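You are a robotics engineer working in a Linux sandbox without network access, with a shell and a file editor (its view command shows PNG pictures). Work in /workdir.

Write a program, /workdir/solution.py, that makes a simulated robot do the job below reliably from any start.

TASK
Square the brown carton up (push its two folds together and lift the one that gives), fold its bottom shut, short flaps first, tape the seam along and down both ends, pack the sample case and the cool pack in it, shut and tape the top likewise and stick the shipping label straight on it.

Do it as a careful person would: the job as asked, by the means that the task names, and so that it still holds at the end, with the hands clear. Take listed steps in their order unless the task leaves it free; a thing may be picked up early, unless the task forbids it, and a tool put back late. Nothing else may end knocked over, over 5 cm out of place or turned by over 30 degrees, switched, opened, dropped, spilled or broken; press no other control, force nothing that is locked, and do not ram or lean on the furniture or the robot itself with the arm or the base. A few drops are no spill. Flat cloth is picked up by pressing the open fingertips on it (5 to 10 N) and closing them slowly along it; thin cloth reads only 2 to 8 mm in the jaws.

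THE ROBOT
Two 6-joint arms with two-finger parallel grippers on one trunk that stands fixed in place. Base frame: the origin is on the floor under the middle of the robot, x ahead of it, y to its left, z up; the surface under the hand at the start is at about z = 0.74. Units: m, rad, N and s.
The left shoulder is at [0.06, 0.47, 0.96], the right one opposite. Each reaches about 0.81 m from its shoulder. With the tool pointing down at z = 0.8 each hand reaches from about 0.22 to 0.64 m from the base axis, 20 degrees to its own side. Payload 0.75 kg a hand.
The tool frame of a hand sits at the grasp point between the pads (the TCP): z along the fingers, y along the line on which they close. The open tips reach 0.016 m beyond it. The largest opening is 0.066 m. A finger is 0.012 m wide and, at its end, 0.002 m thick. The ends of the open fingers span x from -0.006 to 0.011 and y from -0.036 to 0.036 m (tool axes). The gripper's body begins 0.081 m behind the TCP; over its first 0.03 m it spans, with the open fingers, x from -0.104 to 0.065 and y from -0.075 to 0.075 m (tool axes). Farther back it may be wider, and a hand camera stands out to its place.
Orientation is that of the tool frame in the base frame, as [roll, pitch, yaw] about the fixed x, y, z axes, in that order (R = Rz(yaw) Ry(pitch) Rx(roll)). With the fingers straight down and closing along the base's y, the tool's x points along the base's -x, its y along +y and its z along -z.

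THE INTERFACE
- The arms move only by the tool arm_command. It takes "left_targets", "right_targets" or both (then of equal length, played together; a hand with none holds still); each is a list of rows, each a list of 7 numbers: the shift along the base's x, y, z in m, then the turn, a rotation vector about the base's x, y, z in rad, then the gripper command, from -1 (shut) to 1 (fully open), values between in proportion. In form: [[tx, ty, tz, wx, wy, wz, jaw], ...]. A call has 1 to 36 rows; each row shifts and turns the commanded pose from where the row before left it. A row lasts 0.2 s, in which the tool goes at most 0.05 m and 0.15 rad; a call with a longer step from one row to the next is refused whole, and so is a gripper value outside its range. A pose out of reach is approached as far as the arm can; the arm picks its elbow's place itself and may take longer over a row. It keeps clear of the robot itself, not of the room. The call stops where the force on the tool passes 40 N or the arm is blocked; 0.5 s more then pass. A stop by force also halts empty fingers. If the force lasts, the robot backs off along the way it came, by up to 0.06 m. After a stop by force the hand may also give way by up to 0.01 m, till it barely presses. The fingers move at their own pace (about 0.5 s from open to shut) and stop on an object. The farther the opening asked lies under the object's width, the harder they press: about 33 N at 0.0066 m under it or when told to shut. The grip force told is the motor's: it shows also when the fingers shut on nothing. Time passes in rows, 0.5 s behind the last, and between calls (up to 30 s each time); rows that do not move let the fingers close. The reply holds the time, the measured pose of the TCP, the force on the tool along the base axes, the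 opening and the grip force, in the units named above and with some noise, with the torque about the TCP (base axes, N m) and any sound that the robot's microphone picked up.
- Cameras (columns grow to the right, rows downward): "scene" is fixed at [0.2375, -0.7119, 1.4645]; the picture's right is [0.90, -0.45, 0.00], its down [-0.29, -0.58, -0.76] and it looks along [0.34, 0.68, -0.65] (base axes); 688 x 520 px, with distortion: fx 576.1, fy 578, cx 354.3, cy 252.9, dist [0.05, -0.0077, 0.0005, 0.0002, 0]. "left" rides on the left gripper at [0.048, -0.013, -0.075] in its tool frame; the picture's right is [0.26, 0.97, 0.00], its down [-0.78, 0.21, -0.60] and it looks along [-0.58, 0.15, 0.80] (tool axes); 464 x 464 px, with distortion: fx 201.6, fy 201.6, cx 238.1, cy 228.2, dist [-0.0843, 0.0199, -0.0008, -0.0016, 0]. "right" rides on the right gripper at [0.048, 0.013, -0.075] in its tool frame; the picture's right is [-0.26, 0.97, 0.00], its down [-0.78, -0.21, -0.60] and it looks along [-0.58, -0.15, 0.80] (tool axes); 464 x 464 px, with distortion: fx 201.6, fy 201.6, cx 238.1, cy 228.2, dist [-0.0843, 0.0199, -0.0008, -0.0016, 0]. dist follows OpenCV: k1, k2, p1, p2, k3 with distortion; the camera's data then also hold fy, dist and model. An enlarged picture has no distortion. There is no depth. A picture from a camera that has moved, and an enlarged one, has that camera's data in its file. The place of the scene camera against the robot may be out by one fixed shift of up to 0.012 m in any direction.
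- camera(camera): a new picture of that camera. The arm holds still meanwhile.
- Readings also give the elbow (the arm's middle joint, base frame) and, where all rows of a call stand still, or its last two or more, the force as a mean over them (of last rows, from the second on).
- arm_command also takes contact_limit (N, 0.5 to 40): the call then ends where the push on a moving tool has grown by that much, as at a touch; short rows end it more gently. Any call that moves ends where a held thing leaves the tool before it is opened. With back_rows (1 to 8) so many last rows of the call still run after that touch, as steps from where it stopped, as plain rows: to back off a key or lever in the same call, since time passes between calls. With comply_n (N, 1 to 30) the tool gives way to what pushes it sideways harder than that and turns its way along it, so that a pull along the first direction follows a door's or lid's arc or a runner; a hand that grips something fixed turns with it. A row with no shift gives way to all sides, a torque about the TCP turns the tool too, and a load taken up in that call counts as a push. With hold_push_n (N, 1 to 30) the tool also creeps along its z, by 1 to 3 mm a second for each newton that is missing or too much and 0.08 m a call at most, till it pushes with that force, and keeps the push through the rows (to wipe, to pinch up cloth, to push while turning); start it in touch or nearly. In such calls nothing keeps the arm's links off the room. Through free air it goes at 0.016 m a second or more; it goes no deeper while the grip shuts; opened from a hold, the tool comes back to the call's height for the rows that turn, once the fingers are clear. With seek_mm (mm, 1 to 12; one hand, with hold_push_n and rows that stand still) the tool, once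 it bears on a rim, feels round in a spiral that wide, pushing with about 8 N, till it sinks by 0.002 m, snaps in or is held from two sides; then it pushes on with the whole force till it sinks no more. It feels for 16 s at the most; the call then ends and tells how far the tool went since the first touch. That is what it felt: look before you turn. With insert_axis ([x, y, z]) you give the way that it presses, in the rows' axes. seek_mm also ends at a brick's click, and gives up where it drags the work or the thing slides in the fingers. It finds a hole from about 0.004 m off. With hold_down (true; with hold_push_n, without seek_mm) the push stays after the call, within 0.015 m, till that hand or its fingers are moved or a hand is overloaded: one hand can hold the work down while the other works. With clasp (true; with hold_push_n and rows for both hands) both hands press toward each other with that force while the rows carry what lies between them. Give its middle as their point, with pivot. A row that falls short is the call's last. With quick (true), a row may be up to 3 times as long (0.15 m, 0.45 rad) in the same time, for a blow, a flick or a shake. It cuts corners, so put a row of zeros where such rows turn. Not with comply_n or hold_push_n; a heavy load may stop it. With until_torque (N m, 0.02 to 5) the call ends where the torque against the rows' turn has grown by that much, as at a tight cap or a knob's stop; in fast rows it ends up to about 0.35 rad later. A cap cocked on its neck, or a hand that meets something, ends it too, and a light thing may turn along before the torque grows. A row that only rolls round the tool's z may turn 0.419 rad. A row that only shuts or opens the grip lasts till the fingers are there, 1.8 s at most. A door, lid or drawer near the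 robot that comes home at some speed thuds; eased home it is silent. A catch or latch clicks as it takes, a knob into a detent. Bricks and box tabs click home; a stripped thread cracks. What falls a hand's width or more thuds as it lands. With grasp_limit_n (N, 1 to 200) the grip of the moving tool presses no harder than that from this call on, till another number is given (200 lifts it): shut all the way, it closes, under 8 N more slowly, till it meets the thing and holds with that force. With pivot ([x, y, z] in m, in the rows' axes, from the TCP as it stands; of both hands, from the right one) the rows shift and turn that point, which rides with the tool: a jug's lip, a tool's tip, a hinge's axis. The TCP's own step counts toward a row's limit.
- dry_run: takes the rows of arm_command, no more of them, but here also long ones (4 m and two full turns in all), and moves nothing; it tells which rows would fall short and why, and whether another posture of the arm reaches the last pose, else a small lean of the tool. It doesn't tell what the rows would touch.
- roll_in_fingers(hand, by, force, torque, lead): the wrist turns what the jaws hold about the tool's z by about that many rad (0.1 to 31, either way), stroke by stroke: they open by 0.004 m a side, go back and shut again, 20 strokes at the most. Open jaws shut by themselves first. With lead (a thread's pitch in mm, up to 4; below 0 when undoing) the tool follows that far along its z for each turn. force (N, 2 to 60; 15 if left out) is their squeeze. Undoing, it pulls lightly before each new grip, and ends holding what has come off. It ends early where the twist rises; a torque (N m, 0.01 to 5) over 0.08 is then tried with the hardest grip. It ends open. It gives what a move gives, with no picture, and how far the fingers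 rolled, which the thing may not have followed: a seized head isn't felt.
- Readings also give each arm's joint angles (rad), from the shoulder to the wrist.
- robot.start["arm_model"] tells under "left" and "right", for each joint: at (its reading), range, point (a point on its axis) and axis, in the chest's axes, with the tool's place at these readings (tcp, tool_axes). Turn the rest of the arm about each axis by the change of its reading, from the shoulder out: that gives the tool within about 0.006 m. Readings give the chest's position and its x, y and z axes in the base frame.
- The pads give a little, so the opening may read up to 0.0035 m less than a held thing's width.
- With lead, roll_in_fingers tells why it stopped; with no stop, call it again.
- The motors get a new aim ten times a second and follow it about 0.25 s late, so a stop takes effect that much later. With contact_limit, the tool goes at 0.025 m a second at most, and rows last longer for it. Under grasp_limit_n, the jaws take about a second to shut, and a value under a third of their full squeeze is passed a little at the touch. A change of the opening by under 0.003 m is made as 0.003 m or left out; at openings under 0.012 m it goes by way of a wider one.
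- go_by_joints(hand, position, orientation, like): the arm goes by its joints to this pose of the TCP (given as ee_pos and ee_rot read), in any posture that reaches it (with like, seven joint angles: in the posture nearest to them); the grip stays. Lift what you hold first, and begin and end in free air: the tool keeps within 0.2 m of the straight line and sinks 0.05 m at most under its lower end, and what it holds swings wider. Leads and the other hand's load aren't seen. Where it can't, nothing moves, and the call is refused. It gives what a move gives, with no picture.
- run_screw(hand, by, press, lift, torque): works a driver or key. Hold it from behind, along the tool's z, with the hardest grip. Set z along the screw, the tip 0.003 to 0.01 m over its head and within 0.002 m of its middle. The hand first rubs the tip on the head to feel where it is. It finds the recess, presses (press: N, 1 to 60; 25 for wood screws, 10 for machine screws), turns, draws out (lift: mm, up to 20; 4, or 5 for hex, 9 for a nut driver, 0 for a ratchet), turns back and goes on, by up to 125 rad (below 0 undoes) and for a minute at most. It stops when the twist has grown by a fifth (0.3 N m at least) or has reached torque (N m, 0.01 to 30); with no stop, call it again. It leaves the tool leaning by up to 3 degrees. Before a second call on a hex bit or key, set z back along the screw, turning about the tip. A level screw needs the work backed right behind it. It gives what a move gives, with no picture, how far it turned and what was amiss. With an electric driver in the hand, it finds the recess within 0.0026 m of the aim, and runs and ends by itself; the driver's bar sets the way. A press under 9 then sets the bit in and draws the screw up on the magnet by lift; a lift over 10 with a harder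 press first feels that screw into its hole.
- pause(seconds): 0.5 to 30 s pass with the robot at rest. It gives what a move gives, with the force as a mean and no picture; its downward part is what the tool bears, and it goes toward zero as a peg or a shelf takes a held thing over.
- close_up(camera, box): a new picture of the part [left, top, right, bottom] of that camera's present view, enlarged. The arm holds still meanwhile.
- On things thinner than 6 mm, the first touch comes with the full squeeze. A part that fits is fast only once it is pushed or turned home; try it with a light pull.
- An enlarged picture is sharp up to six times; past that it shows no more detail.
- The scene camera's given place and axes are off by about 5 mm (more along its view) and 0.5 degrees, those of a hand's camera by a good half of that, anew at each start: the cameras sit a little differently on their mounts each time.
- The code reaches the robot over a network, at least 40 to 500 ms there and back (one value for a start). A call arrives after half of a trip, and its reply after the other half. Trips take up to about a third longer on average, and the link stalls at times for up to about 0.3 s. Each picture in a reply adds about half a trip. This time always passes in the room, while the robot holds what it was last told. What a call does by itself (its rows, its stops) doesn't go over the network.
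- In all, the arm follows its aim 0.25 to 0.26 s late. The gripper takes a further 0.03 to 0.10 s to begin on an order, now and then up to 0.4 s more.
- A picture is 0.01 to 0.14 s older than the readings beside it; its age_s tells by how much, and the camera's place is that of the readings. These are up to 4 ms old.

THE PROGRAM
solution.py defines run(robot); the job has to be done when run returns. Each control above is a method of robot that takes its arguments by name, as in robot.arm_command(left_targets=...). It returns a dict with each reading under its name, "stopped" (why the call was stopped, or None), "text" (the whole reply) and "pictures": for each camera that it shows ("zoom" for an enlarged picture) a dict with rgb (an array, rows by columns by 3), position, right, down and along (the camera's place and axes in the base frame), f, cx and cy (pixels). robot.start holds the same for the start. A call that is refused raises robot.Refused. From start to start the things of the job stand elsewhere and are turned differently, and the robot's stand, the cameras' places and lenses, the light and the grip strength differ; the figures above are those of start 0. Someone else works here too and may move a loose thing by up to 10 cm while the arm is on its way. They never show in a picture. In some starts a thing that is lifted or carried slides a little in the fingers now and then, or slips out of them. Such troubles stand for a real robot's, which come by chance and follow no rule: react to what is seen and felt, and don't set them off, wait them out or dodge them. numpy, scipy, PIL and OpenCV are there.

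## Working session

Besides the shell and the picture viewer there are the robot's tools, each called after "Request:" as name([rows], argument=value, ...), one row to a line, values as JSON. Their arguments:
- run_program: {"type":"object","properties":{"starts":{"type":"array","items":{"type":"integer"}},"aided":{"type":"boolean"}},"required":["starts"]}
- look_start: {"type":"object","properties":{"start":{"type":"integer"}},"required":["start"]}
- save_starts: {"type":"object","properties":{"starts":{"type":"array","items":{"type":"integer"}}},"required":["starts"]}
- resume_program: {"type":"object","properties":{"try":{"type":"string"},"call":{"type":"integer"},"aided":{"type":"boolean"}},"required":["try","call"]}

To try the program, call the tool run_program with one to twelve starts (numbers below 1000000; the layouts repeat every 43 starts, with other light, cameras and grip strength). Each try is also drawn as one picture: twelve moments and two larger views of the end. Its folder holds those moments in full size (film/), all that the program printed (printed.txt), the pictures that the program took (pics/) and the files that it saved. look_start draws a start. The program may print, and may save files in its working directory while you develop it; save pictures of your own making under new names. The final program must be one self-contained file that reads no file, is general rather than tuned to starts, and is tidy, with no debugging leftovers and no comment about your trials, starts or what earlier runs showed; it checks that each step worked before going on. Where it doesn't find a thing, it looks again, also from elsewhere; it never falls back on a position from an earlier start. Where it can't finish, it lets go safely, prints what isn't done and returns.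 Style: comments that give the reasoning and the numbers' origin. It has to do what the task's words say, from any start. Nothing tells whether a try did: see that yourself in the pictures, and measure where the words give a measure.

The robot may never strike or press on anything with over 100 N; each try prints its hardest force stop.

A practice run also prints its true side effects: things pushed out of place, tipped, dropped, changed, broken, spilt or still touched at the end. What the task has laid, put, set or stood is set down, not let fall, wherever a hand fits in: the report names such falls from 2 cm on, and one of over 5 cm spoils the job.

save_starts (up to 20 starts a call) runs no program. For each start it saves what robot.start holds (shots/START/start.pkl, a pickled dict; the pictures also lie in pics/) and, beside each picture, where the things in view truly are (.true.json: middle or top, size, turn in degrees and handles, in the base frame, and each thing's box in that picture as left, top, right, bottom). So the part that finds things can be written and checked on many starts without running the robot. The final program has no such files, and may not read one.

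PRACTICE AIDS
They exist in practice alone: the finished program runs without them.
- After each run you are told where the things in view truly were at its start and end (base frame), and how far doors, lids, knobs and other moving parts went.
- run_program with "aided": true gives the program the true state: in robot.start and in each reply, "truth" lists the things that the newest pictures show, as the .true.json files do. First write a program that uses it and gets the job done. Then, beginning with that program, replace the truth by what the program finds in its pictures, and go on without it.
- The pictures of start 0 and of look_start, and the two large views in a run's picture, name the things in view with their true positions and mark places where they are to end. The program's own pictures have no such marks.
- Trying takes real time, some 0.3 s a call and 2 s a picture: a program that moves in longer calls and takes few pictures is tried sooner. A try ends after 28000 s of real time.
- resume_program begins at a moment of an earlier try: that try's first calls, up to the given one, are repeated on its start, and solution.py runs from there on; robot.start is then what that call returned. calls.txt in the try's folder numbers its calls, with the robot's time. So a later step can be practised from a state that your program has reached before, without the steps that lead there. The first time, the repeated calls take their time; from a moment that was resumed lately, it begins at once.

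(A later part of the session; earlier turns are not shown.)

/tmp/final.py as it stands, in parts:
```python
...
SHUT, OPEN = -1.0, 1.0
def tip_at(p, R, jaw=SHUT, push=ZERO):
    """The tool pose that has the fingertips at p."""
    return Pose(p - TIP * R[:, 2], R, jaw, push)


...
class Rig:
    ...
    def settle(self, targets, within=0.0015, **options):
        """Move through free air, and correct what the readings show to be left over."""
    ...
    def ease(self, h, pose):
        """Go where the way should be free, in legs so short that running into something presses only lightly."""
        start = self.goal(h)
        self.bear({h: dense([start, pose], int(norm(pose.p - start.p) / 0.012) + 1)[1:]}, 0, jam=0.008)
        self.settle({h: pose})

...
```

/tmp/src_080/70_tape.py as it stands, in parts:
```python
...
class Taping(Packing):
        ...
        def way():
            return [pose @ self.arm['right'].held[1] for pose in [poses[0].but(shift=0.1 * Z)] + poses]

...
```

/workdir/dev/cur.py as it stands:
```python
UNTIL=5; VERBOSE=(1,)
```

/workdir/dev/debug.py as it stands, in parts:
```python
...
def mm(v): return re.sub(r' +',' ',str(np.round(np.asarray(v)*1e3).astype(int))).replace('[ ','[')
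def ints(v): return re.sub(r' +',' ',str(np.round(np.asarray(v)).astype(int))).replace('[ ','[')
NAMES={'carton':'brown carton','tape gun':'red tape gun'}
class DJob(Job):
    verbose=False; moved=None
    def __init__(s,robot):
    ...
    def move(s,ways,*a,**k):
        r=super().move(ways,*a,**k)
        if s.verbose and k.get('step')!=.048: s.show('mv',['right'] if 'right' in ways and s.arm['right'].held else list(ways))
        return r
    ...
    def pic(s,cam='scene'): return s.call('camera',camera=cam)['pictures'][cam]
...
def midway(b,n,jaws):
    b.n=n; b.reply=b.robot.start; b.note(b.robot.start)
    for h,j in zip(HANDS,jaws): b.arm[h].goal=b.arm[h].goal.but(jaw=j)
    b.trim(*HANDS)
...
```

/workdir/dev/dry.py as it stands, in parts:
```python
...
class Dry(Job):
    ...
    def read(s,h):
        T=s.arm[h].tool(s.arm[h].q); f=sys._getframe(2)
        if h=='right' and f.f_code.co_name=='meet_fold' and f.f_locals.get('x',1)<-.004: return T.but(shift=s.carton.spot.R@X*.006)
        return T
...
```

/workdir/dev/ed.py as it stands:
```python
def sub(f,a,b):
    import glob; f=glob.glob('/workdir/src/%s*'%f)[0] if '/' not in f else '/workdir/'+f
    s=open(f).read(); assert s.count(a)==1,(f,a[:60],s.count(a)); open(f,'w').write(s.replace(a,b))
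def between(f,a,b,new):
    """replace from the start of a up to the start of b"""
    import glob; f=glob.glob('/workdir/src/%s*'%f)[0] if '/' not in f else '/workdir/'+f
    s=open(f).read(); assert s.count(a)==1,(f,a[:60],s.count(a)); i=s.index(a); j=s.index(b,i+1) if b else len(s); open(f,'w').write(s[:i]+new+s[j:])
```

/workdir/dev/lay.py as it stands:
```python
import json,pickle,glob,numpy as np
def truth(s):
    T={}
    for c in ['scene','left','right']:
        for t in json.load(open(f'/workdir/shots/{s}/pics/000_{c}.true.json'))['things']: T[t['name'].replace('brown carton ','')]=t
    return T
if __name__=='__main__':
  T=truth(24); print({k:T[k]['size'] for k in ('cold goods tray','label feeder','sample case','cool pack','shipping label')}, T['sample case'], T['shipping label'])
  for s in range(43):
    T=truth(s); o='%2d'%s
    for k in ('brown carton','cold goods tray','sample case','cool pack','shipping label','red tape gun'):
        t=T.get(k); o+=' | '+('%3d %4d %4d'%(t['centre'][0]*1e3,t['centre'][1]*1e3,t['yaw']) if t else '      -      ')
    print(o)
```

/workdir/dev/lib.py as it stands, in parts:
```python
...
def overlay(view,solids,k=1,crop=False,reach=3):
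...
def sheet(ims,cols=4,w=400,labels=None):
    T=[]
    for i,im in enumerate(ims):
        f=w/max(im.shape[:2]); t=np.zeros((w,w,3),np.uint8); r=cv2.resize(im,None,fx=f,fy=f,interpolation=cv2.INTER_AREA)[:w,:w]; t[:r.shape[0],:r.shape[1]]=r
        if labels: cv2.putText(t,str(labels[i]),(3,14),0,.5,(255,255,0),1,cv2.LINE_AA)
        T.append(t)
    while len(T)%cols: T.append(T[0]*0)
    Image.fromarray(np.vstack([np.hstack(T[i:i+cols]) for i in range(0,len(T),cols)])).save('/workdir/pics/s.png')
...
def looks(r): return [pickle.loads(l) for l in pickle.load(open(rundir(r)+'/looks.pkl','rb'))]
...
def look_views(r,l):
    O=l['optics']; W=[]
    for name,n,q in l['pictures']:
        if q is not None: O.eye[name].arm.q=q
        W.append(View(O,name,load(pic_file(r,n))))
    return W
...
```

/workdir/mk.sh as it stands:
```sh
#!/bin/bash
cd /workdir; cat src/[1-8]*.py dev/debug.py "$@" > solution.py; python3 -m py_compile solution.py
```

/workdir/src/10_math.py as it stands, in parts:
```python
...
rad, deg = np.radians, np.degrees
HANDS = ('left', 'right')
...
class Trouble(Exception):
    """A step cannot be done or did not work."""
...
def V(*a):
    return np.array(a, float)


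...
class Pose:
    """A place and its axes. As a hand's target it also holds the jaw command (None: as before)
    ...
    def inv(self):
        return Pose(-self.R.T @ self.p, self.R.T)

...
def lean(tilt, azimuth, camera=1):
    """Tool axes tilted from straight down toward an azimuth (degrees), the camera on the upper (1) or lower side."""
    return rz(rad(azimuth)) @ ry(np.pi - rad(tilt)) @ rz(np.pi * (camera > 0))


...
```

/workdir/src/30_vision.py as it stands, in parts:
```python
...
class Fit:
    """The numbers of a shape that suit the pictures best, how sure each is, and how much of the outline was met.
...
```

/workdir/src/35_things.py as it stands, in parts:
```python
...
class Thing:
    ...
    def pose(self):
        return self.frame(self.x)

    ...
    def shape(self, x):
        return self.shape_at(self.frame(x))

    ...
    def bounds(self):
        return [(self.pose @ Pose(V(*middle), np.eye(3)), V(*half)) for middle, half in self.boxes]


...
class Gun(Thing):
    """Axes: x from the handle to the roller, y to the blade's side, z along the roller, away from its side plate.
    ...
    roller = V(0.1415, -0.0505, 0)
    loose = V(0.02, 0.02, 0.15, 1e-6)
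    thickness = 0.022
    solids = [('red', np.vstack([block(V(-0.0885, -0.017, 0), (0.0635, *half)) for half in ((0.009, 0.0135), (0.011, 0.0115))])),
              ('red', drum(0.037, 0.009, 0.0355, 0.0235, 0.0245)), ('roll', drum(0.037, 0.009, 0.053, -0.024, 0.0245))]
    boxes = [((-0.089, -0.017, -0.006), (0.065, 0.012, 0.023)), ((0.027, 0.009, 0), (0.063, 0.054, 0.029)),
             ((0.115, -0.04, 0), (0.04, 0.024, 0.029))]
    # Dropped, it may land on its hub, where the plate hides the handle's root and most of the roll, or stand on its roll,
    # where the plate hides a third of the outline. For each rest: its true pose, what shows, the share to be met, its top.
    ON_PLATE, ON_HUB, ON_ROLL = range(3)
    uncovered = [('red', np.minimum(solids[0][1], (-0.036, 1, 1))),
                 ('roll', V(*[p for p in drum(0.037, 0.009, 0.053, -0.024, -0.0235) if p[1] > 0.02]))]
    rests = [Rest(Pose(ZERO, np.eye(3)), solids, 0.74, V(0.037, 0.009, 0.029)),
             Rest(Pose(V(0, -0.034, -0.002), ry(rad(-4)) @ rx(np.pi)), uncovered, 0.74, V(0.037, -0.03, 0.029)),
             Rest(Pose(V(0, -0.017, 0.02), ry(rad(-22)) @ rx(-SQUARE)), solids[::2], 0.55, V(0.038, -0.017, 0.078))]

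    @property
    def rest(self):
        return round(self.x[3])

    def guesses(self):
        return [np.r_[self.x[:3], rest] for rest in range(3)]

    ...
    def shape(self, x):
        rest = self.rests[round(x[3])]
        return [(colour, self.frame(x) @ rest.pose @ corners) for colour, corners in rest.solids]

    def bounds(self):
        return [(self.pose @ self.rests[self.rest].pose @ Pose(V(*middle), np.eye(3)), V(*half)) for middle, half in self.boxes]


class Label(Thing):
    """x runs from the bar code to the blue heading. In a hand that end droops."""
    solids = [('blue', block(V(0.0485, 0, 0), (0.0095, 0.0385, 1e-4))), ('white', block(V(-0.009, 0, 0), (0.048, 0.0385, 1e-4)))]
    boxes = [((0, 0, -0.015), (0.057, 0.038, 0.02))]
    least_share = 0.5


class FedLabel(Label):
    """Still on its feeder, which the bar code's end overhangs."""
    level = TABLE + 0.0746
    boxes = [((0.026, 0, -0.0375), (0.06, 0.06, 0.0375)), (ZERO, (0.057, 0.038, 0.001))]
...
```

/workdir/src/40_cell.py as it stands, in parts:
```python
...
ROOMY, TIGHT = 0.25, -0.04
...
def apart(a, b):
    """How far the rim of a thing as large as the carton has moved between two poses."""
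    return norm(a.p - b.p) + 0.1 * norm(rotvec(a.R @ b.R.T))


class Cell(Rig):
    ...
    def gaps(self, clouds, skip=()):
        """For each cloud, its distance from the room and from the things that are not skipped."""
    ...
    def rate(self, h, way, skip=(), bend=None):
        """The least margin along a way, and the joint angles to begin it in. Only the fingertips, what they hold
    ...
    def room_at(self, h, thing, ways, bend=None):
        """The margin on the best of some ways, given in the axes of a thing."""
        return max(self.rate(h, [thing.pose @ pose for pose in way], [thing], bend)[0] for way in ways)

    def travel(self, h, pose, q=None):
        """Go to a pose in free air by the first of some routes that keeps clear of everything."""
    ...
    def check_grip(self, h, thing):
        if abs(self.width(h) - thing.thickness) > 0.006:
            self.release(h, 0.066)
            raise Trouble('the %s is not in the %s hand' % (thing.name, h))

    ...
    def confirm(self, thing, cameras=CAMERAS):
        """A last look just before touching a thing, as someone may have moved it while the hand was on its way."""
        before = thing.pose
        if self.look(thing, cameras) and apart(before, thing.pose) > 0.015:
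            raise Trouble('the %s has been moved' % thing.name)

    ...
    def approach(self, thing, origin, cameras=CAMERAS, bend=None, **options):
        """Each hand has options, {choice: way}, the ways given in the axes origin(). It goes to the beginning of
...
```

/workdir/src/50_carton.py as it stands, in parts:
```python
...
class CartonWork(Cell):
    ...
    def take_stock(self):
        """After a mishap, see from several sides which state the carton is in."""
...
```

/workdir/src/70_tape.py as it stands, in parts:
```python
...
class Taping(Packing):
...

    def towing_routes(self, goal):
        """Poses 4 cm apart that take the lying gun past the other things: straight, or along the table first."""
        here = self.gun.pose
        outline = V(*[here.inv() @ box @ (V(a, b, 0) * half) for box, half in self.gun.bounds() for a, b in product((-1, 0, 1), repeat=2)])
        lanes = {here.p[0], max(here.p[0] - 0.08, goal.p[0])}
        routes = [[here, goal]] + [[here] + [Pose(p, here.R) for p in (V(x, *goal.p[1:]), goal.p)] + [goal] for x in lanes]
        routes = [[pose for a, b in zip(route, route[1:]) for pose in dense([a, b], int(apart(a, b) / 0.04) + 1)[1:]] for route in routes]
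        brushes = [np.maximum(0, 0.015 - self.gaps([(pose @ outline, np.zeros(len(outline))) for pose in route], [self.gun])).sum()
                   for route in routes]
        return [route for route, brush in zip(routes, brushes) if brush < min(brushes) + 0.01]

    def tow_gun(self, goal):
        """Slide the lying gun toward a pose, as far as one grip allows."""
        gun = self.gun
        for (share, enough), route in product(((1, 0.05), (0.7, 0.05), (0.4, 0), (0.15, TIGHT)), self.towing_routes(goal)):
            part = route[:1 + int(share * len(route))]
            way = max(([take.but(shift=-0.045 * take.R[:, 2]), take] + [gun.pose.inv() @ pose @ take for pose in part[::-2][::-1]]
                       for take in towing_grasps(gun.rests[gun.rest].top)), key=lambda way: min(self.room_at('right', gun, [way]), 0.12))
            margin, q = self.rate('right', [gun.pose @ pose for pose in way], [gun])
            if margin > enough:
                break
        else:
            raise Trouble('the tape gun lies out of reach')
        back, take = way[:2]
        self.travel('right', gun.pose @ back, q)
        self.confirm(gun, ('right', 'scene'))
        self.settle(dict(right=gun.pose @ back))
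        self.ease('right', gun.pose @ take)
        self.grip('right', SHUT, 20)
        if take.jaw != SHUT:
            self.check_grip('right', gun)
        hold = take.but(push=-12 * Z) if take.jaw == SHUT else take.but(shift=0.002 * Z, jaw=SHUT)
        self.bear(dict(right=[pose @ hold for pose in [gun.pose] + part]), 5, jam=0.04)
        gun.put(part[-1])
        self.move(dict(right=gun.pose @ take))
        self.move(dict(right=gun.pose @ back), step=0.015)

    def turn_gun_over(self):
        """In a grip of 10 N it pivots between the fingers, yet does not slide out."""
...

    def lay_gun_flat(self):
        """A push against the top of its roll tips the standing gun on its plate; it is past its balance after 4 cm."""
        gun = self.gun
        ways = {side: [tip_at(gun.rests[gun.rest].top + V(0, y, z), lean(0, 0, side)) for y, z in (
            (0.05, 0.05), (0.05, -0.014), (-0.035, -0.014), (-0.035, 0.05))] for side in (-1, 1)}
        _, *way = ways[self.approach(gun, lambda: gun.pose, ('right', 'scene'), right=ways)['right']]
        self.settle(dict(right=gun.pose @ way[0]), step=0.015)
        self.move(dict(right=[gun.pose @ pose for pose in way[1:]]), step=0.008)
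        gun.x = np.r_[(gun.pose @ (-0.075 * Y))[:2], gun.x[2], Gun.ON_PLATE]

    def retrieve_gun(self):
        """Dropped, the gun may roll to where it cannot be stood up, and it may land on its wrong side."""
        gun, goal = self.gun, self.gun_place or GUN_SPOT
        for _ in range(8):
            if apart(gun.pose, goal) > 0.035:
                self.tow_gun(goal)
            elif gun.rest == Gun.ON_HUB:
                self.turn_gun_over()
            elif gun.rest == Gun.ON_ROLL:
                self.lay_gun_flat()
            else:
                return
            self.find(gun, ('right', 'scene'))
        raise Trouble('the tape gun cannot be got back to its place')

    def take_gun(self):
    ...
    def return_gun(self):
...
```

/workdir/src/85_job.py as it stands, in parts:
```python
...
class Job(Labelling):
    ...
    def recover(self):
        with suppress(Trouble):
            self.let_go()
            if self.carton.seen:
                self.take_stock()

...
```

```bash
cd /workdir && head -14 src/10_math.py && cat > /tmp/e.py <<'E'
exec(open('/workdir/dev/ed.py').read())
sub('70',"""        if take.jaw != SHUT:
            self.check_grip('right', gun)
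        hold = take""","""        hold = take""")
sub('70',"""        here = self.gun.pose
        outline = V(*[here.inv() @ box @ (V(a, b, 0) * half) for box, half in self.gun.bounds() for a, b in product((-1, 0, 1), repeat=2)])
""","""        here = self.gun.pose
""")
sub('70',"""        brushes = [np.maximum(0, 0.015 - self.gaps([(pose @ outline, np.zeros(len(outline))) for pose in route], [self.gun])).sum()
                   for route in routes]
""","""        brushes = [np.maximum(0, 0.015 - self.gaps([self.gun.cloud(pose) for pose in route], [self.gun])).sum() for route in routes]
""")
between('70',"    def lay_gun_flat(self):","    def retrieve_gun",'''    def lay_gun_flat(self):
        """A push against the top of its roll tips the standing gun over; it is past its balance after 4 cm.
        It is to fall on its plate if there is room for that."""
        gun = self.gun
        fallen = {side: gun.toppled(side) for side in (-1, 1)}
        side = max(fallen, key=lambda side: min(0.005, self.gaps([fallen[side].cloud(fallen[side].pose)], [gun])[0]))
        path = [gun.rests[gun.rest].top + V(0, side * y, z) for y, z in ((-0.05, 0.08), (-0.05, -0.014), (0.035, -0.014), (0.035, 0.08))]
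        ways = {leaning: [tip_at(p, lean(*leaning)) for p in path] for leaning in (
            (0, 0, -1), (0, 0, 1), (25, 0, -1), (25, 0, 1), (25, -90 * side, -1), (25, -90 * side, 1))}
        _, beside, pushed, above = [gun.pose @ pose for pose in ways[self.approach(gun, lambda: gun.pose, right=ways)['right']]]
        self.ease('right', beside)
        self.move(dict(right=[pushed, above]), step=0.008)
        gun.x = gun.toppled(side).x

''')
sub('70',"""            if apart(gun.pose, goal) > 0.035:
                self.tow_gun(goal)
            elif gun.rest == Gun.ON_HUB:
                self.turn_gun_over()
            elif gun.rest == Gun.ON_ROLL:
                self.lay_gun_flat()
""","""            if gun.rest == Gun.ON_ROLL:
                self.lay_gun_flat()
            elif apart(gun.pose, goal) > 0.035:
                self.tow_gun(goal)
            elif gun.rest == Gun.ON_HUB:
                self.turn_gun_over()
""")
sub('35',"""        return [(self.pose @ self.rests[self.rest].pose @ Pose(V(*middle), np.eye(3)), V(*half)) for middle, half in self.boxes]
""",'''        return [(self.pose @ self.rests[self.rest].pose @ Pose(V(*middle), np.eye(3)), V(*half)) for middle, half in self.boxes]

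    def cloud(self, pose):
        """Points on it if it lay at that pose, which need no room around them."""
        points = V(*[self.pose.inv() @ box @ (V(a, b, 0) * half) for box, half in self.bounds() for a, b in product((-1, 0, 1), repeat=2)])
        return pose @ points, np.zeros(len(points))

    def toppled(self, side):
        """The standing gun as it will lie once it has been tipped to that side of its y, over the edge of its roll."""
        fallen = Gun(self.name)
        fallen.x = np.r_[(self.pose @ (0.093 * side * Y))[:2], self.x[2] + side * rad(22), Gun.ON_HUB if side > 0 else Gun.ON_PLATE]
        return fallen
''')
E
python3 /tmp/e.py; grep -n "def lean" -A8 src/*.py; cat > dev/x8.py <<'E'
# resume in the drop test of run 115: fetch the gun back from where it lies
def where(b):
    t=b.T['red tape gun']; return '%s yaw%d tilt%d handle%s'%(mm(t['centre']),t['yaw'],t['tilt'],mm(V(*t['handles'][0])-t['centre']))
def before(b):
    midway(b,CALL,(OPEN,OPEN)); b.gun_place=b.gun.pose; b.take_stock()
def extra(b):
    ok=False
    for _ in range(4):
        try: b.return_gun(); ok=True; break
        except Trouble as e: print('Could not:',e); b.recover()
    b.rest(*HANDS); b.pic(); print('## BACK' if ok else '## LOST',where(b),b.n)
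E
echo "RESUME=('115_start3173',5); UNTIL=5; CALL=216" > dev/cur.py; ./mk.sh dev/cur.py dev/x8.py; sed -n '214,218p' runs/115_start3173/calls.txt | cut -c1-100
```

```text
import re
from collections import namedtuple
from contextlib import suppress
from functools import partial
from itertools import product

import cv2
import numpy as np
from scipy.linalg import block_diag
from scipy.spatial.distance import cdist
from scipy.spatial.transform import Rotation

rad, deg = np.radians, np.degrees
HANDS = ('left', 'right')
src/10_math.py:109:def lean(tilt, azimuth, camera=1):
src/10_math.py-110-    """Tool axes tilted from straight down toward an azimuth (degrees), the camera on the upper (1) or lower side."""
src/10_math.py-111-    return rz(rad(azimuth)) @ ry(np.pi - rad(tilt)) @ rz(np.pi * (camera > 0))
src/10_math.py-112-
src/10_math.py-113-
src/10_math.py-114-def dense(way, parts=3):
src/10_math.py-115-    return [a.toward(b, k / parts) for a, b in zip(way, way[1:]) for k in range(parts)] + [way[-1]]
src/10_math.py-116-
src/10_math.py-117-
214 356.4 s arm_command
215 357.2 s camera
216 357.5 s camera
217 357.8 s camera
218 358.1 s camera
```

Request:
resume_program(try="115_start3173", call=216, aided=true)

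```text
start 3173: the program ran to its end; ended at 692 s after 218 calls; force stops 0; side effects: none; picture: runs/116_start3173/film.png
truly, at the start (base frame, m): brown carton middle [0.459, -0.137, 0.742], turned -82.0 degrees; sample case middle [0.384, 0.079, 0.771], turned -176.0 degrees; brown carton inside top [0.414, -0.143, 0.816], turned -82.0 degrees; cool pack middle [0.377, 0.183, 0.761], turned -176.0 degrees; shipping label middle [0.599, 0.085, 0.815], turned -84.0 degrees; cold goods tray middle [0.381, 0.131, 0.748], turned -176.0 degrees; brown carton left bottom flap middle [0.371, -0.115, 0.748], turned to 0.0 degrees (shut 90.0, open 0.0); brown carton left wall middle [0.454, -0.105, 0.748], turned to 2.0 degrees (shut 90.0, open 0.0); brown carton front bottom flap middle [0.372, -0.148, 0.742], turned to 0.0 degrees (shut 90.0, open 0.0); label feeder middle [0.625, 0.087, 0.777], turned -84.0 degrees; brown carton left top flap middle [0.537, -0.094, 0.748], turned to 0.0 degrees (shut 90.0, open 0.0); brown carton back bottom flap middle [0.391, -0.292, 0.751], turned to 0.0 degrees (shut 90.0, open 0.0); brown carton front top flap middle [0.545, -0.125, 0.742], turned to 0.0 degrees (shut 90.0, open 0.0); brown carton back wall middle [0.478, -0.281, 0.751], turned to 178.0 degrees (shut 90.0, open 0.0)
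truly, at the end (base frame, m): brown carton middle [0.379, -0.213, 0.864], turned -6.0 degrees; sample case middle [0.384, 0.079, 0.771], turned -176.0 degrees; brown carton inside top [0.386, -0.139, 0.909], turned -6.0 degrees; cool pack middle [0.377, 0.183, 0.761], turned -176.0 degrees; shipping label middle [0.599, 0.085, 0.815], turned -84.0 degrees; brown carton front bottom flap middle [0.382, -0.184, 0.937], turned to 53.1 degrees (shut 90.0, open 0.0); red tape gun middle [0.349, -0.363, 0.789], turned 176.0 degrees; brown carton left bottom flap middle [0.319, -0.134, 0.909], turned to 92.9 degrees (shut 90.0, open 0.0); brown carton left wall middle [0.283, -0.129, 0.864], turned to 87.3 degrees (shut 90.0, open 0.0); brown carton right bottom flap middle [0.459, -0.145, 0.909], turned to 92.0 degrees (shut 90.0, open 0.0); brown carton back bottom flap middle [0.397, -0.095, 0.937], turned to 53.1 degrees (shut 90.0, open 0.0); cold goods tray middle [0.381, 0.131, 0.748], turned -176.0 degrees; brown carton front top flap middle [0.379, -0.213, 0.776], turned to 0.1 degrees (shut 90.0, open 0.0); brown carton back wall middle [0.4, -0.066, 0.864], turned to 92.7 degrees (shut 90.0, open 0.0); brown carton right wall middle [0.496, -0.15, 0.864], turned to 87.3 degrees (shut 90.0, open 0.0); brown carton left top flap middle [0.283, -0.129, 0.78], turned to 0.0 degrees (shut 90.0, open 0.0)
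truly, parts that move: brown carton left bottom flap turns from 90 (shut) to 0 (open) degrees: 0 at the start, 0 to 153.2 on the way, 92.9 at the end; brown carton left wall turns from 90 (shut) to 0 (open) degrees: 2 at the start, 2 to 135 on the way, 87.3 at the end; brown carton front bottom flap turns from 90 (shut) to 0 (open) degrees: 0 at the start, -1.9 to 90.4 on the way, 53.1 at the end; brown carton left top flap turns from 90 (shut) to 0 (open) degrees: 0 at the start, 0 to 0 on the way, 0 at the end; brown carton back bottom flap turns from 90 (shut) to 0 (open) degrees: 0 at the start, 0 to 90.4 on the way, 53.1 at the end; brown carton front top flap turns from 90 (shut) to 0 (open) degrees: 0 at the start, -0.9 to 1.2 on the way, 0.1 at the end; brown carton back wall turns from 90 (shut) to 0 (open) degrees: 178 at the start, 45 to 178 on the way, 92.7 at the end; brown carton back top flap turns from 90 (shut) to 0 (open) degrees: 0 at the start, -0.4 to 1.6 on the way, 0.6 at the end
```

```bash
cd /workdir && cut -c1-170 runs/116*/log.txt | tail -30; cat runs/116*/printed.txt | tail -20
```

```text
  [366] MISSED tape gun slr 0.45/65 0.10/13 0.11/16 0.13/18 0.21/29 0.22/30 0.24/19 0.46/68 0.47/68 0.12/10 
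  [370] saw tape gun rs 0.77/68 [348 -386] -182 e[-1 -23 -20] 1.8
Could not: the tape gun does not stay where it is seen
  RETRY 370 [-0.6  -0.6   0.25  0.25]
  [370]  |l[306 176 1039] e[-3 3 1] F[0 0 0] w66 |r[311 -355 1037] e[0 0 0] F[-3 -1 -2] w66 C[379 -213 864] y-6 t90 bb:53 bw:87 fb:53 lb:92 rb:92 
  [380] saw carton slrlr 0.89/490 [390 -139] -5 [87 86 86 53 53] e[0 1 -1] 0.1 | bb:53 bw:87 fb:53 lb:92 rb:92 
  [380] saw carton slrlr 0.89/491 [390 -139] -5 [87 86 88 53 52] e[0 1 -1] 0.2 | bb:53 bw:87 fb:53 lb:92 rb:92 
  [380] saw carton slrlr 0.89/487 [390 -139] -5 [87 86 88 53 52] e[0 1 -1] 0.1 | bb:53 bw:87 fb:53 lb:92 rb:92 
  [380] saw carton slrlr 0.89/486 [390 -139] -5 [87 86 88 53 52] e[0 0 -1] 0.1 | bb:53 bw:87 fb:53 lb:92 rb:92 
  [383] saw tape gun slr 0.61/71 [348 -382] -185 e[-1 -19 -20] -0.5
  [387] MISSED tape gun slr 0.49/74 0.13/18 0.12/17 0.13/17 0.16/23 0.19/28 0.28/22 0.41/55 0.39/61 0.11/9 
  [391] MISSED tape gun rs 0.49/39 0.26/28 0.26/29 0.23/25 0.34/28 0.35/30 0.29/25 0.36/36 0.36/36 0.35/34 
  [391] MISSED tape gun r 0.31/21 0.18/13 0.19/14 0.15/13 0.38/21 0.18/6 0.12/4 0.24/18 0.24/17 0.20/8 
  [395] saw tape gun rs 0.70/58 [349 -388] -181 e[0 -25 -20] 2.6
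  [399] MISSED tape gun slr 0.52/78 0.10/14 0.10/13 0.13/19 0.24/32 0.22/29 0.25/34 0.52/78 0.52/78 0.10/8 
  [403] saw tape gun rs 0.70/78 [349 -382] -184 e[0 -19 -20] -0.3
  [407] MISSED tape gun slr 0.50/76 0.10/13 0.09/12 0.10/14 0.21/28 0.19/25 0.24/19 0.51/77 0.43/65 0.11/9 
  [411] MISSED tape gun rs 0.42/43 0.00/0 0.00/0 0.00/0 0.31/25 0.23/19 0.23/19 0.45/46 0.44/42 0.43/44 
  [411] MISSED tape gun r 0.48/33 0.58/11 0.17/13 0.19/12 0.33/18 0.53/10 0.32/6 0.60/12 0.62/13 0.26/18 
  [415] saw tape gun rs 0.66/68 [348 -382] -184 e[-1 -19 -20] 0.1
  [419] MISSED tape gun slr 0.48/67 0.13/18 0.12/16 0.13/18 0.21/30 0.21/29 0.24/19 0.42/53 0.46/63 0.11/9 
  [423] saw tape gun rs 0.83/76 [348 -387] -182 e[-1 -24 -20] 2.2
Could not: the tape gun does not stay where it is seen
  RETRY 423 [-0.6  -0.6   0.25  0.25]
  [423]  |l[307 177 1037] e[-2 3 1] F[-1 0 -1] w66 |r[310 -355 1037] e[0 0 0] F[-2 -2 -3] w66 C[379 -213 864] y-6 t90 bb:53 bw:87 fb:53 lb:92 rb:92 
  [433] saw carton slrlr 0.88/468 [389 -139] -5 [87 86 86 52 52] e[0 1 -1] 0.2 | bb:53 bw:87 fb:53 lb:92 rb:92 
  [433] saw carton slrlr 0.89/492 [389 -139] -5 [87 86 88 52 52] e[0 1 -1] 0.2 | bb:53 bw:87 fb:53 lb:92 rb:92 
  [433] saw carton slrlr 0.89/493 [389 -139] -5 [87 86 88 52 52] e[0 1 -1] 0.2 | bb:53 bw:87 fb:53 lb:92 rb:92 
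  [433] saw carton slrlr 0.89/493 [389 -139] -5 [87 86 88 52 52] e[0 1 -1] 0.2 | bb:53 bw:87 fb:53 lb:92 rb:92 
## LOST [349 -363 789] yaw176 tilt90 handle[94 -6 -17] 434
```

```bash
cd /workdir && grep -n "^def " dev/lib.py && sed -n '/^def overlay/,/^def [a-z]*(/p' dev/lib.py | head -30; sed -n '/^def look_views/,/^def [a-z]*(/p' dev/lib.py | head; sed -n '/^class Fit/,$p' src/30_vision.py | head -120
```

```text
7:def states(run):
9:def P_(v): return Pose(*v[1:])
10:def raw(rep,h): return Pose(rep[h+'_ee_pos'], Rotation.from_euler('xyz', rep[h+'_ee_rot']).as_matrix())
11:def load(f):
14:def shot(s): return pickle.load(open(f'/workdir/shots/{s}/start.pkl','rb'))
17:def optics_of(st):
23:def run_views(run,O=None):
34:def overlay(view,solids,k=1,crop=False,reach=3):
44:def sheet(ims,cols=4,w=400,labels=None):
53:def classes(view):
57:def calibrated(s,pin=True):
64:def crop(w,p,half,im=None):
68:def register():
73:def rundir(r): return glob.glob('/workdir/runs/'+r+'*')[0]
74:def looks(r): return [pickle.loads(l) for l in pickle.load(open(rundir(r)+'/looks.pkl','rb'))]
75:def hist(r): return pickle.load(open(rundir(r)+'/hist.pkl','rb'))
76:def state(r,i): return pickle.loads(pickle.load(open(rundir(r)+'/states.pkl','rb'))[i])
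77:def pic_file(r,n):
82:def look_views(r,l):
88:def job(r,i):
def overlay(view,solids,k=1,crop=False,reach=3):
    im=cv2.resize((view.rgb*175).clip(0,255).astype(np.uint8),None,fx=k,fy=k)
    col,w,uv,out=view.outline(solids)
    for c in set(col):
        m=col==c; off,j=view.edges(c,uv[m],out[m],reach)
        for p,o,jj in zip(uv[m],off,j):
            cv2.circle(im,tuple((((p+.5)*k-.5)*8).astype(int).tolist()),9,(0,255,0) if abs(o)<2.5 else (255,0,255) if jj else (80,80,255),-1,cv2.LINE_AA,3)
    if crop and len(uv):
        c=(uv.min(0)+uv.max(0))/2*k; h=(uv.max(0)-uv.min(0)).max()*k*.6+8; im=cv2.getRectSubPix(im,(int(2*h),int(2*h)),tuple(map(float,c)))
    return im
def sheet(ims,cols=4,w=400,labels=None):
def look_views(r,l):
    O=l['optics']; W=[]
    for name,n,q in l['pictures']:
        if q is not None: O.eye[name].arm.q=q
        W.append(View(O,name,load(pic_file(r,n))))
    return W
def job(r,i):
class Fit:
    """The numbers of a shape that suit the pictures best, how sure each is, and how much of the outline was met.
    The cameras' faults and slips are solved for as well, unless the shape is fixed to the hand that looks."""

    def __init__(self, shape, guess, spread, views, reaches=(20, 12, 8, 5, 3, 3), in_hand=False):
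        optics, n = views[0].optics, len(guess)
        start = np.r_[guess, optics.fault, np.zeros(6 * len(views))]
        prior = np.linalg.inv(block_diag(np.diag(V(*spread) ** 2), optics.covariance,
                                         *[np.diag(SLIP[view.eye.kind] ** 2) for view in views]))
        sways = [np.hstack([view.sway(), np.eye(6 * len(views))[6 * i:6 * i + 6]]) * (not in_hand) for i, view in enumerate(views)]
        state = start
        for reach in reaches:
            for view, slip in zip(views, state[n + 36:].reshape(-1, 6)):
                view.place(state[n:n + 36], slip)
            J, offsets, judged, colours = self.measure(shape, state[:n], views, sways, reach)
            J, e, step = J[np.isfinite(offsets)], offsets[np.isfinite(offsets)], 0 * state
            # Edges that belong to something else lose their weight round by round.
            for scale in (reach, reach / 2, reach / 4):
                w = 1 / (1 + ((e - J @ step) / scale) ** 2) / max(EDGE_NOISE, reach / 2) ** 2
                normal = prior + J.T @ (w[:, None] * J)
                step = np.linalg.solve(normal, J.T @ (w * e) - prior @ (state - start))
            state = state + step
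        covariance = np.linalg.inv(normal)
        self.x, self.spread = state[:n], np.sqrt(np.diag(covariance)[:n])
        self.fault, self.covariance = state[n:n + 36], covariance[n:n + 36, n:n + 36]
        met = (np.abs(np.nan_to_num(offsets, nan=9)) < 2.5) & judged
        self.met, self.share = met.sum(), met.sum() / max(1, judged.sum())
        self.each_met = min((met & (colours == colour)).sum() for colour, _ in shape(self.x))

    @staticmethod
    def measure(shape, x, views, sways, reach):
        """For each sample of the outline: how it moves with each unknown, the edge's offset, if that counts, its colour."""
        solids = shape(x)
        corners = np.vstack([c for _, c in solids])
        moves = [(np.vstack([c for _, c in shape(x + d)]) - corners) / 1e-4 for d in 1e-4 * np.eye(len(x))]
        found = [(np.zeros((0, len(x) + sways[0].shape[1])), np.zeros(0), np.zeros(0, bool), np.zeros(0, str))]
        for view, sway in zip(views, sways):
            colours, weights, uv, out = view.outline(solids)
            camera, carrier, points = view.camera, view.carrier, weights @ corners
            depth = (points - camera.p) @ camera.R[:, 2]
            slope = np.column_stack([out * view.f, -(out * (uv - view.c)).sum(1)]) / depth[:, None] @ camera.R.T
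            J = np.column_stack([(slope * (weights @ move)).sum(1) for move in moves]
                                + [-np.hstack([slope @ carrier.R, np.cross(points - carrier.p, slope) @ carrier.R]) @ sway])
            for colour in sorted(set(colours)):
                mine = colours == colour
                found.append((J[mine], *view.edges(colour, uv[mine], out[mine], reach), colours[mine]))
        return map(np.concatenate, zip(*found))


def search(shape, guess, views, yaws):
    """A rough place from nothing: the shape is tried on every patch of its colour, at each of the yaws, and the
    best tries are shifted and turned until they cover the most of that colour and the least of anything else."""
    solids, gains, tries = shape(V(*guess)), [], []
    colour = solids[0][0]
    for view in views:
        view.place()
        size = tuple((view.size / 4).astype(int))
        gains.append({c: cv2.resize(2.0 * view.masks[c] + view.hidden(c) - 1, size, interpolation=cv2.INTER_AREA)
                      for c in {c for c, _ in solids}})
        _, _, stats, centres = cv2.connectedComponentsWithStats(view.masks[colour])
        for k in 1 + np.argsort(-stats[1:, 4])[:3]:
            for yaw in yaws:
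                middles = [p.mean(0) for c, p in shape(V(0, 0, yaw, *guess[3:])) if c == colour]
                for middle in middles if len(middles) < 3 else [np.mean(middles, 0)]:
                    x, y, _ = view.on_level(centres[k], middle[2]) - middle
                    if stats[k, 4] > 60 and 0.1 < x < 0.9 and abs(y) < 0.8:
                        tries.append(V(x, y, yaw, *guess[3:]))

    def gain(x):
        solids = shape(x)
        return sum(g[c][cover > 0].sum() for view, g in zip(views, gains) for c, cover in view.draw(solids, 0.25).items())

    def climb(x):
        best = gain(x)
        for step in (0.04, 0.02, 0.01, 0.005):
            moves = [s * d for d in np.eye(len(x))[:3] * V(step, step, 6 * step)[:, None] for s in (1, -1)]
            for _ in range(8):
                value, k = max((gain(x + d), k) for k, d in enumerate(moves))
                if value <= best:
                    break
                best, x = value, x + moves[k]
        return best, x

    return [x for _, x in sorted(map(climb, sorted(tries, key=gain)[-3:]), key=lambda t: -t[0])]
```

```bash
cd /workdir && cat > /tmp/v.py <<'E'
exec(open('/workdir/dev/lib.py').read())
L=[l for l in looks('116') if l['thing'].name=='tape gun']
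ims=[]
for n in (383,387,403):
    l=[l for l in L if l['n']==n][0]; W=look_views('116',l); g=l['thing']
    f=Fit(g.shape,g.x,g.loose,W); print(n,f.share,f.met)
    for w in W:
        if w.eye.name!='left':
            ims.append(overlay(w,g.shape(f.x),k=3,crop=True))
sheet(ims,3,520)
E
python3 /tmp/v.py
```

```text
383 0.6206896551724138 72
387 0.4900662251655629 74
403 0.6902654867256637 78
```

View /workdir/pics/s.png

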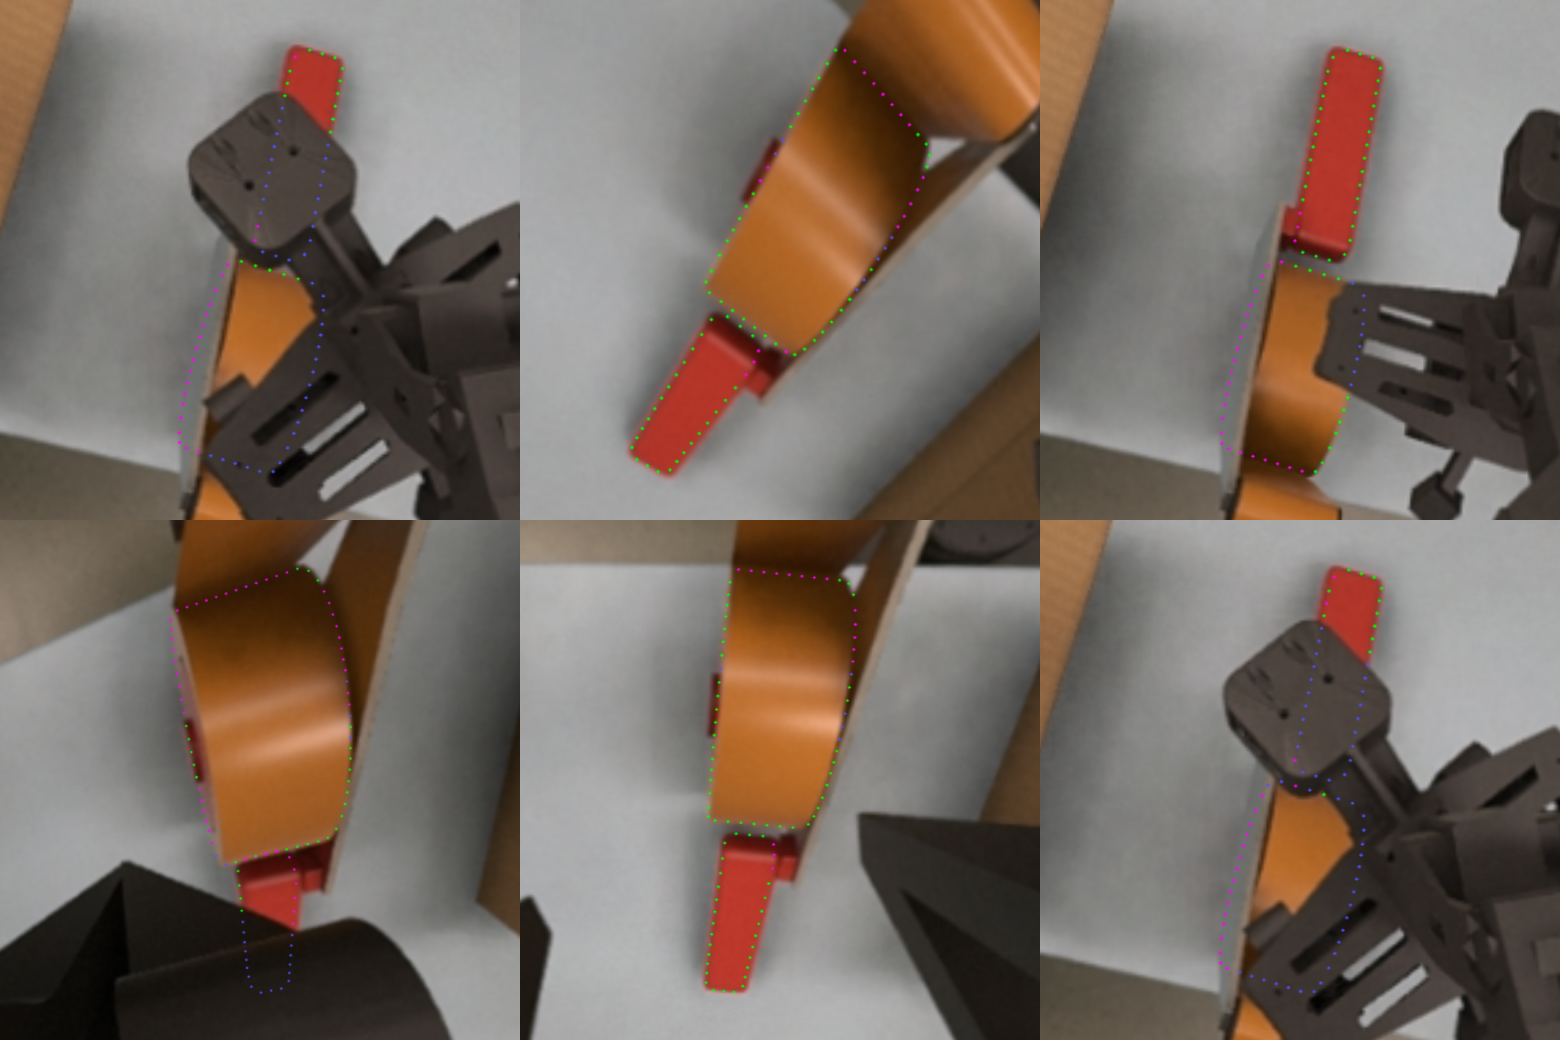

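```bash
cd /workdir && cat > /tmp/e.py <<'E'
exec(open('/workdir/dev/ed.py').read())
between('70',"        path = [gun.rests","        self.ease('right', beside)",'''        path = [gun.rests[gun.rest].top + V(0, side * y, z) for y, z in ((-0.05, 0.08), (-0.05, -0.014), (0.035, -0.014), (0.035, 0.08))]
        ways = [[gun.pose @ tip_at(p, lean(tilt, azimuth, camera)) for p in path]
                for (tilt, azimuth), camera in product(((0, 0), (25, 0), (25, -90 * side)), (-1, 1))]
        start, beside, pushed, above = way = max(ways, key=lambda way: min(self.rate('right', way, [gun])[0], 0.12))
        self.reach_gun(start, way)
''')
between('70',"            margin, q = self.rate('right', [gun.pose @ pose for pose in way], [gun])\n            if margin > enough","        self.settle(dict(right=gun.pose @ back))",'''            if self.room_at('right', gun, [way]) > enough:
                break
        back, take = way[:2]
        self.reach_gun([gun.pose @ pose for pose in way])
''')
sub('70',"self.reach_gun(start, way)","self.reach_gun(way)")
sub('70',"start, beside, pushed, above = way","_, beside, pushed, above = way")
sub('70',"    def towing_routes(self, goal):",'''    def reach_gun(self, way):
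        """Go to the beginning of a way that handles the dropped gun."""
        margin, q = self.rate('right', way, [self.gun])
        if margin < TIGHT:
            raise Trouble('the tape gun lies out of reach')
        self.travel('right', way[0], q)
        self.confirm(self.gun, ('right', 'scene'))

    def towing_routes(self, goal):''')
sub('35',"solids[::2], 0.55,","solids[::2], 0.5,")
sub('35',"where the plate hides a third of the outline","where the plate and the tape hide up to half of the outline")
E
python3 /tmp/e.py; sed -n '/def reach_gun/,/def turn_gun_over/p' src/70_tape.py; grep -n "hide up to" -B1 -A1 src/35_things.py;  ./mk.sh dev/cur.py dev/x8.py
```

```text
    def reach_gun(self, way):
        """Go to the beginning of a way that handles the dropped gun."""
        margin, q = self.rate('right', way, [self.gun])
        if margin < TIGHT:
            raise Trouble('the tape gun lies out of reach')
        self.travel('right', way[0], q)
        self.confirm(self.gun, ('right', 'scene'))

    def towing_routes(self, goal):
        """Poses 4 cm apart that take the lying gun past the other things: straight, or along the table first."""
        here = self.gun.pose
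        lanes = {here.p[0], max(here.p[0] - 0.08, goal.p[0])}
        routes = [[here, goal]] + [[here] + [Pose(p, here.R) for p in (V(x, *goal.p[1:]), goal.p)] + [goal] for x in lanes]
        routes = [[pose for a, b in zip(route, route[1:]) for pose in dense([a, b], int(apart(a, b) / 0.04) + 1)[1:]] for route in routes]
        brushes = [np.maximum(0, 0.015 - self.gaps([self.gun.cloud(pose) for pose in route], [self.gun])).sum() for route in routes]
        return [route for route, brush in zip(routes, brushes) if brush < min(brushes) + 0.01]

    def tow_gun(self, goal):
        """Slide the lying gun toward a pose, as far as one grip allows."""
        gun = self.gun
        for (share, enough), route in product(((1, 0.05), (0.7, 0.05), (0.4, 0), (0.15, TIGHT)), self.towing_routes(goal)):
            part = route[:1 + int(share * len(route))]
            way = max(([take.but(shift=-0.045 * take.R[:, 2]), take] + [gun.pose.inv() @ pose @ take for pose in part[::-2][::-1]]
                       for take in towing_grasps(gun.rests[gun.rest].top)), key=lambda way: min(self.room_at('right', gun, [way]), 0.12))
            if self.room_at('right', gun, [way]) > enough:
                break
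        back, take = way[:2]
        self.reach_gun([gun.pose @ pose for pose in way])
        self.settle(dict(right=gun.pose @ back))
        self.ease('right', gun.pose @ take)
        self.grip('right', SHUT, 20)
        hold = take.but(push=-12 * Z) if take.jaw == SHUT else take.but(shift=0.002 * Z, jaw=SHUT)
        self.bear(dict(right=[pose @ hold for pose in [gun.pose] + part]), 5, jam=0.04)
        gun.put(part[-1])
        self.move(dict(right=gun.pose @ take))
        self.move(dict(right=gun.pose @ back), step=0.015)

    def turn_gun_over(self):
98-    # Dropped, it may land on its hub, where the plate hides the handle's root and most of the roll, or stand on its roll,
99:    # where the plate and the tape hide up to half of the outline. For each rest: its true pose, what shows, the share to be met, its top.
100-    ON_PLATE, ON_HUB, ON_ROLL = range(3)
```

Request:
resume_program(try="115_start3173", call=216, aided=true)

```text
start 3173: the program ran to its end; ended at 496 s after 79 calls; force stops 0; side effects: none; picture: runs/117_start3173/film.png
truly, at the start (base frame, m): brown carton middle [0.459, -0.137, 0.742], turned -82.0 degrees; sample case middle [0.384, 0.079, 0.771], turned -176.0 degrees; brown carton inside top [0.414, -0.143, 0.816], turned -82.0 degrees; cool pack middle [0.377, 0.183, 0.761], turned -176.0 degrees; shipping label middle [0.599, 0.085, 0.815], turned -84.0 degrees; cold goods tray middle [0.381, 0.131, 0.748], turned -176.0 degrees; brown carton left bottom flap middle [0.371, -0.115, 0.748], turned to 0.0 degrees (shut 90.0, open 0.0); brown carton left wall middle [0.454, -0.105, 0.748], turned to 2.0 degrees (shut 90.0, open 0.0); brown carton front bottom flap middle [0.372, -0.148, 0.742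], turned to 0.0 degrees (shut 90.0, open 0.0); label feeder middle [0.625, 0.087, 0.777], turned -84.0 degrees; brown carton left top flap middle [0.537, -0.094, 0.748], turned to 0.0 degrees (shut 90.0, open 0.0); brown carton back bottom flap middle [0.391, -0.292, 0.751], turned to 0.0 degrees (shut 90.0, open 0.0); brown carton front top flap middle [0.545, -0.125, 0.742], turned to 0.0 degrees (shut 90.0, open 0.0); brown carton back wall middle [0.478, -0.281, 0.751], turned to 178.0 degrees (shut 90.0, open 0.0)
truly, at the end (base frame, m): brown carton middle [0.379, -0.213, 0.864], turned -6.0 degrees; sample case middle [0.384, 0.079, 0.771], turned -176.0 degrees; brown carton inside top [0.386, -0.139, 0.909], turned -6.0 degrees; cool pack middle [0.377, 0.183, 0.761], turned -176.0 degrees; shipping label middle [0.599, 0.085, 0.815], turned -84.0 degrees; brown carton front bottom flap middle [0.382, -0.184, 0.937], turned to 53.1 degrees (shut 90.0, open 0.0); red tape gun middle [0.357, -0.309, 0.789], turned 164.0 degrees; brown carton left bottom flap middle [0.319, -0.134, 0.909], turned to 92.9 degrees (shut 90.0, open 0.0); brown carton left wall middle [0.283, -0.129, 0.864], turned to 87.3 degrees (shut 90.0, open 0.0); brown carton right bottom flap middle [0.459, -0.145, 0.909], turned to 92.0 degrees (shut 90.0, open 0.0); brown carton back bottom flap middle [0.397, -0.095, 0.937], turned to 53.1 degrees (shut 90.0, open 0.0); brown carton front top flap middle [0.379, -0.213, 0.776], turned to 0.1 degrees (shut 90.0, open 0.0); cold goods tray middle [0.381, 0.131, 0.748], turned -176.0 degrees; brown carton back wall middle [0.4, -0.066, 0.864], turned to 92.7 degrees (shut 90.0, open 0.0); brown carton right wall middle [0.496, -0.15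, 0.864], turned to 87.3 degrees (shut 90.0, open 0.0); brown carton left top flap middle [0.283, -0.129, 0.78], turned to 0.0 degrees (shut 90.0, open 0.0)
truly, parts that move: brown carton left bottom flap turns from 90 (shut) to 0 (open) degrees: 0 at the start, 0 to 92.9 on the way, 92.9 at the end; brown carton left wall turns from 90 (shut) to 0 (open) degrees: 2 at the start, 2 to 87.3 on the way, 87.3 at the end; brown carton front bottom flap turns from 90 (shut) to 0 (open) degrees: 0 at the start, 0 to 53.1 on the way, 53.1 at the end; brown carton left top flap turns from 90 (shut) to 0 (open) degrees: 0 at the start, 0 to 0 on the way, 0 at the end; brown carton back bottom flap turns from 90 (shut) to 0 (open) degrees: 0 at the start, 0 to 53.1 on the way, 53.1 at the end; brown carton front top flap turns from 90 (shut) to 0 (open) degrees: 0 at the start, 0 to 0.1 on the way, 0.1 at the end; brown carton back wall turns from 90 (shut) to 0 (open) degrees: 178 at the start, 92.7 to 178 on the way, 92.7 at the end; brown carton right bottom flap turns from 90 (shut) to 0 (open) degrees: 92 at the start, 92 to 92 on the way, 92 at the end
```

```bash
cd /workdir && grep -v "saw carton" runs/117*/log.txt | cut -c1-170 | head -40
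```

```text
== 5 tape the bottom (call 225, t 372, real 15)
  MOVED tape gun [-120 139]
  JUMP tape gun [-122 121]
  [228] saw tape gun slr 0.00/0 0.09/15 0.14/22 0.07/10 0.09/8 0.15/15 0.22/22 0.63/73 [348 -381] -185 e[-1 -18 -20] -0.6
  [231] saw tape gun rs 0.59/91 [348 -382] -184 e[-1 -19 -20] -0.5
  JUMP tape gun [-4 -38]
  [243] saw tape gun rs 0.22/34 0.25/39 0.14/23 0.12/21 0.23/24 0.25/29 0.38/39 0.61/79 [351 -327] -197 e[-6 -18 -20] -1.0
Could not: the tape gun lies out of reach
  RETRY 243 [-0.13 -0.4  -0.72 -0.13]
  [243]  |l[306 178 1039] e[-2 1 1] F[1 -1 0] w66 |r[316 -325 945] e[2 1 2] F[0 0 -4] w0 C[379 -213 864] y-6 t90 bb:53 bw:87 fb:53 lb:92 rb:92 
  [258] saw tape gun slr 0.72/89 [351 -326] -196 e[-6 -17 -20] 0.3
Could not: the tape gun lies out of reach
  RETRY 258 [-0.14 -0.4  -0.73 -0.14]
  [258]  |l[311 172 1040] e[0 0 4] F[0 -1 -1] w66 |r[309 -354 1036] e[0 0 0] F[1 1 -3] w66 C[379 -213 864] y-6 t90 bb:53 bw:87 fb:53 lb:92 rb:92 
  [271] saw tape gun slr 0.67/85 [351 -326] -196 e[-6 -17 -20] 0.5
Could not: the tape gun lies out of reach
  RETRY 271 [-0.14 -0.41 -0.73 -0.14]
  [271]  |l[311 174 1043] e[0 0 3] F[2 -1 -1] w66 |r[307 -354 1034] e[0 0 0] F[3 2 2] w66 C[379 -213 864] y-6 t90 bb:53 bw:87 fb:53 lb:92 rb:92 
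  [284] saw tape gun slr 0.70/88 [351 -327] -196 e[-6 -18 -20] 0.5
Could not: the tape gun lies out of reach
  RETRY 284 [-0.14 -0.4  -0.73 -0.14]
  [284]  |l[309 177 1035] e[-1 1 -1] F[3 -4 0] w66 |r[310 -354 1034] e[0 0 0] F[-2 0 -2] w66 C[379 -213 864] y-6 t90 bb:53 bw:87 fb:53 lb:92 rb:92 
## LOST [357 -309 789] yaw164 tilt90 handle[89 -26 -17] 295
```

```bash
cd /workdir && cat > /tmp/e.py <<'E'
exec(open('/workdir/dev/ed.py').read())
between('70',"    def lay_gun_flat(self):","    def retrieve_gun",'''    def lay_gun_flat(self):
        """Tip the standing gun over, on its plate if there is room for that. The fingers push on the top of its roll and
        rise as that does, or their friction would hold it upright; it is past its balance after 4 cm."""
        gun = self.gun
        fallen = {side: gun.toppled(side) for side in (-1, 1)}
        side = max(fallen, key=lambda side: min(0.005, self.gaps([fallen[side].cloud(fallen[side].pose)], [gun])[0]))
        path = [gun.rests[gun.rest].top + V(0, side * y, z) for y, z in (
            (-0.055, 0.08), (-0.055, -0.026), (-0.034, -0.026), (-0.005, -0.002), (0.035, 0.004), (0.035, 0.08))]
        ways = [[gun.pose @ tip_at(p, lean(*leaning)) for p in path] for leaning in product((0, 25), range(0, 360, 45), (-1, 1))]
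        way = max(ways, key=lambda way: min(self.rate('right', way, [gun])[0], self.rate('right', way[:2])[0], 0.1))
        self.reach_gun(way)
        self.ease('right', way[1])
        self.move(dict(right=way[2:]), step=0.008)
        gun.x = gun.toppled(side).x

''')
E
python3 /tmp/e.py; ./mk.sh dev/cur.py dev/x8.py
```

```text
(no output)
```

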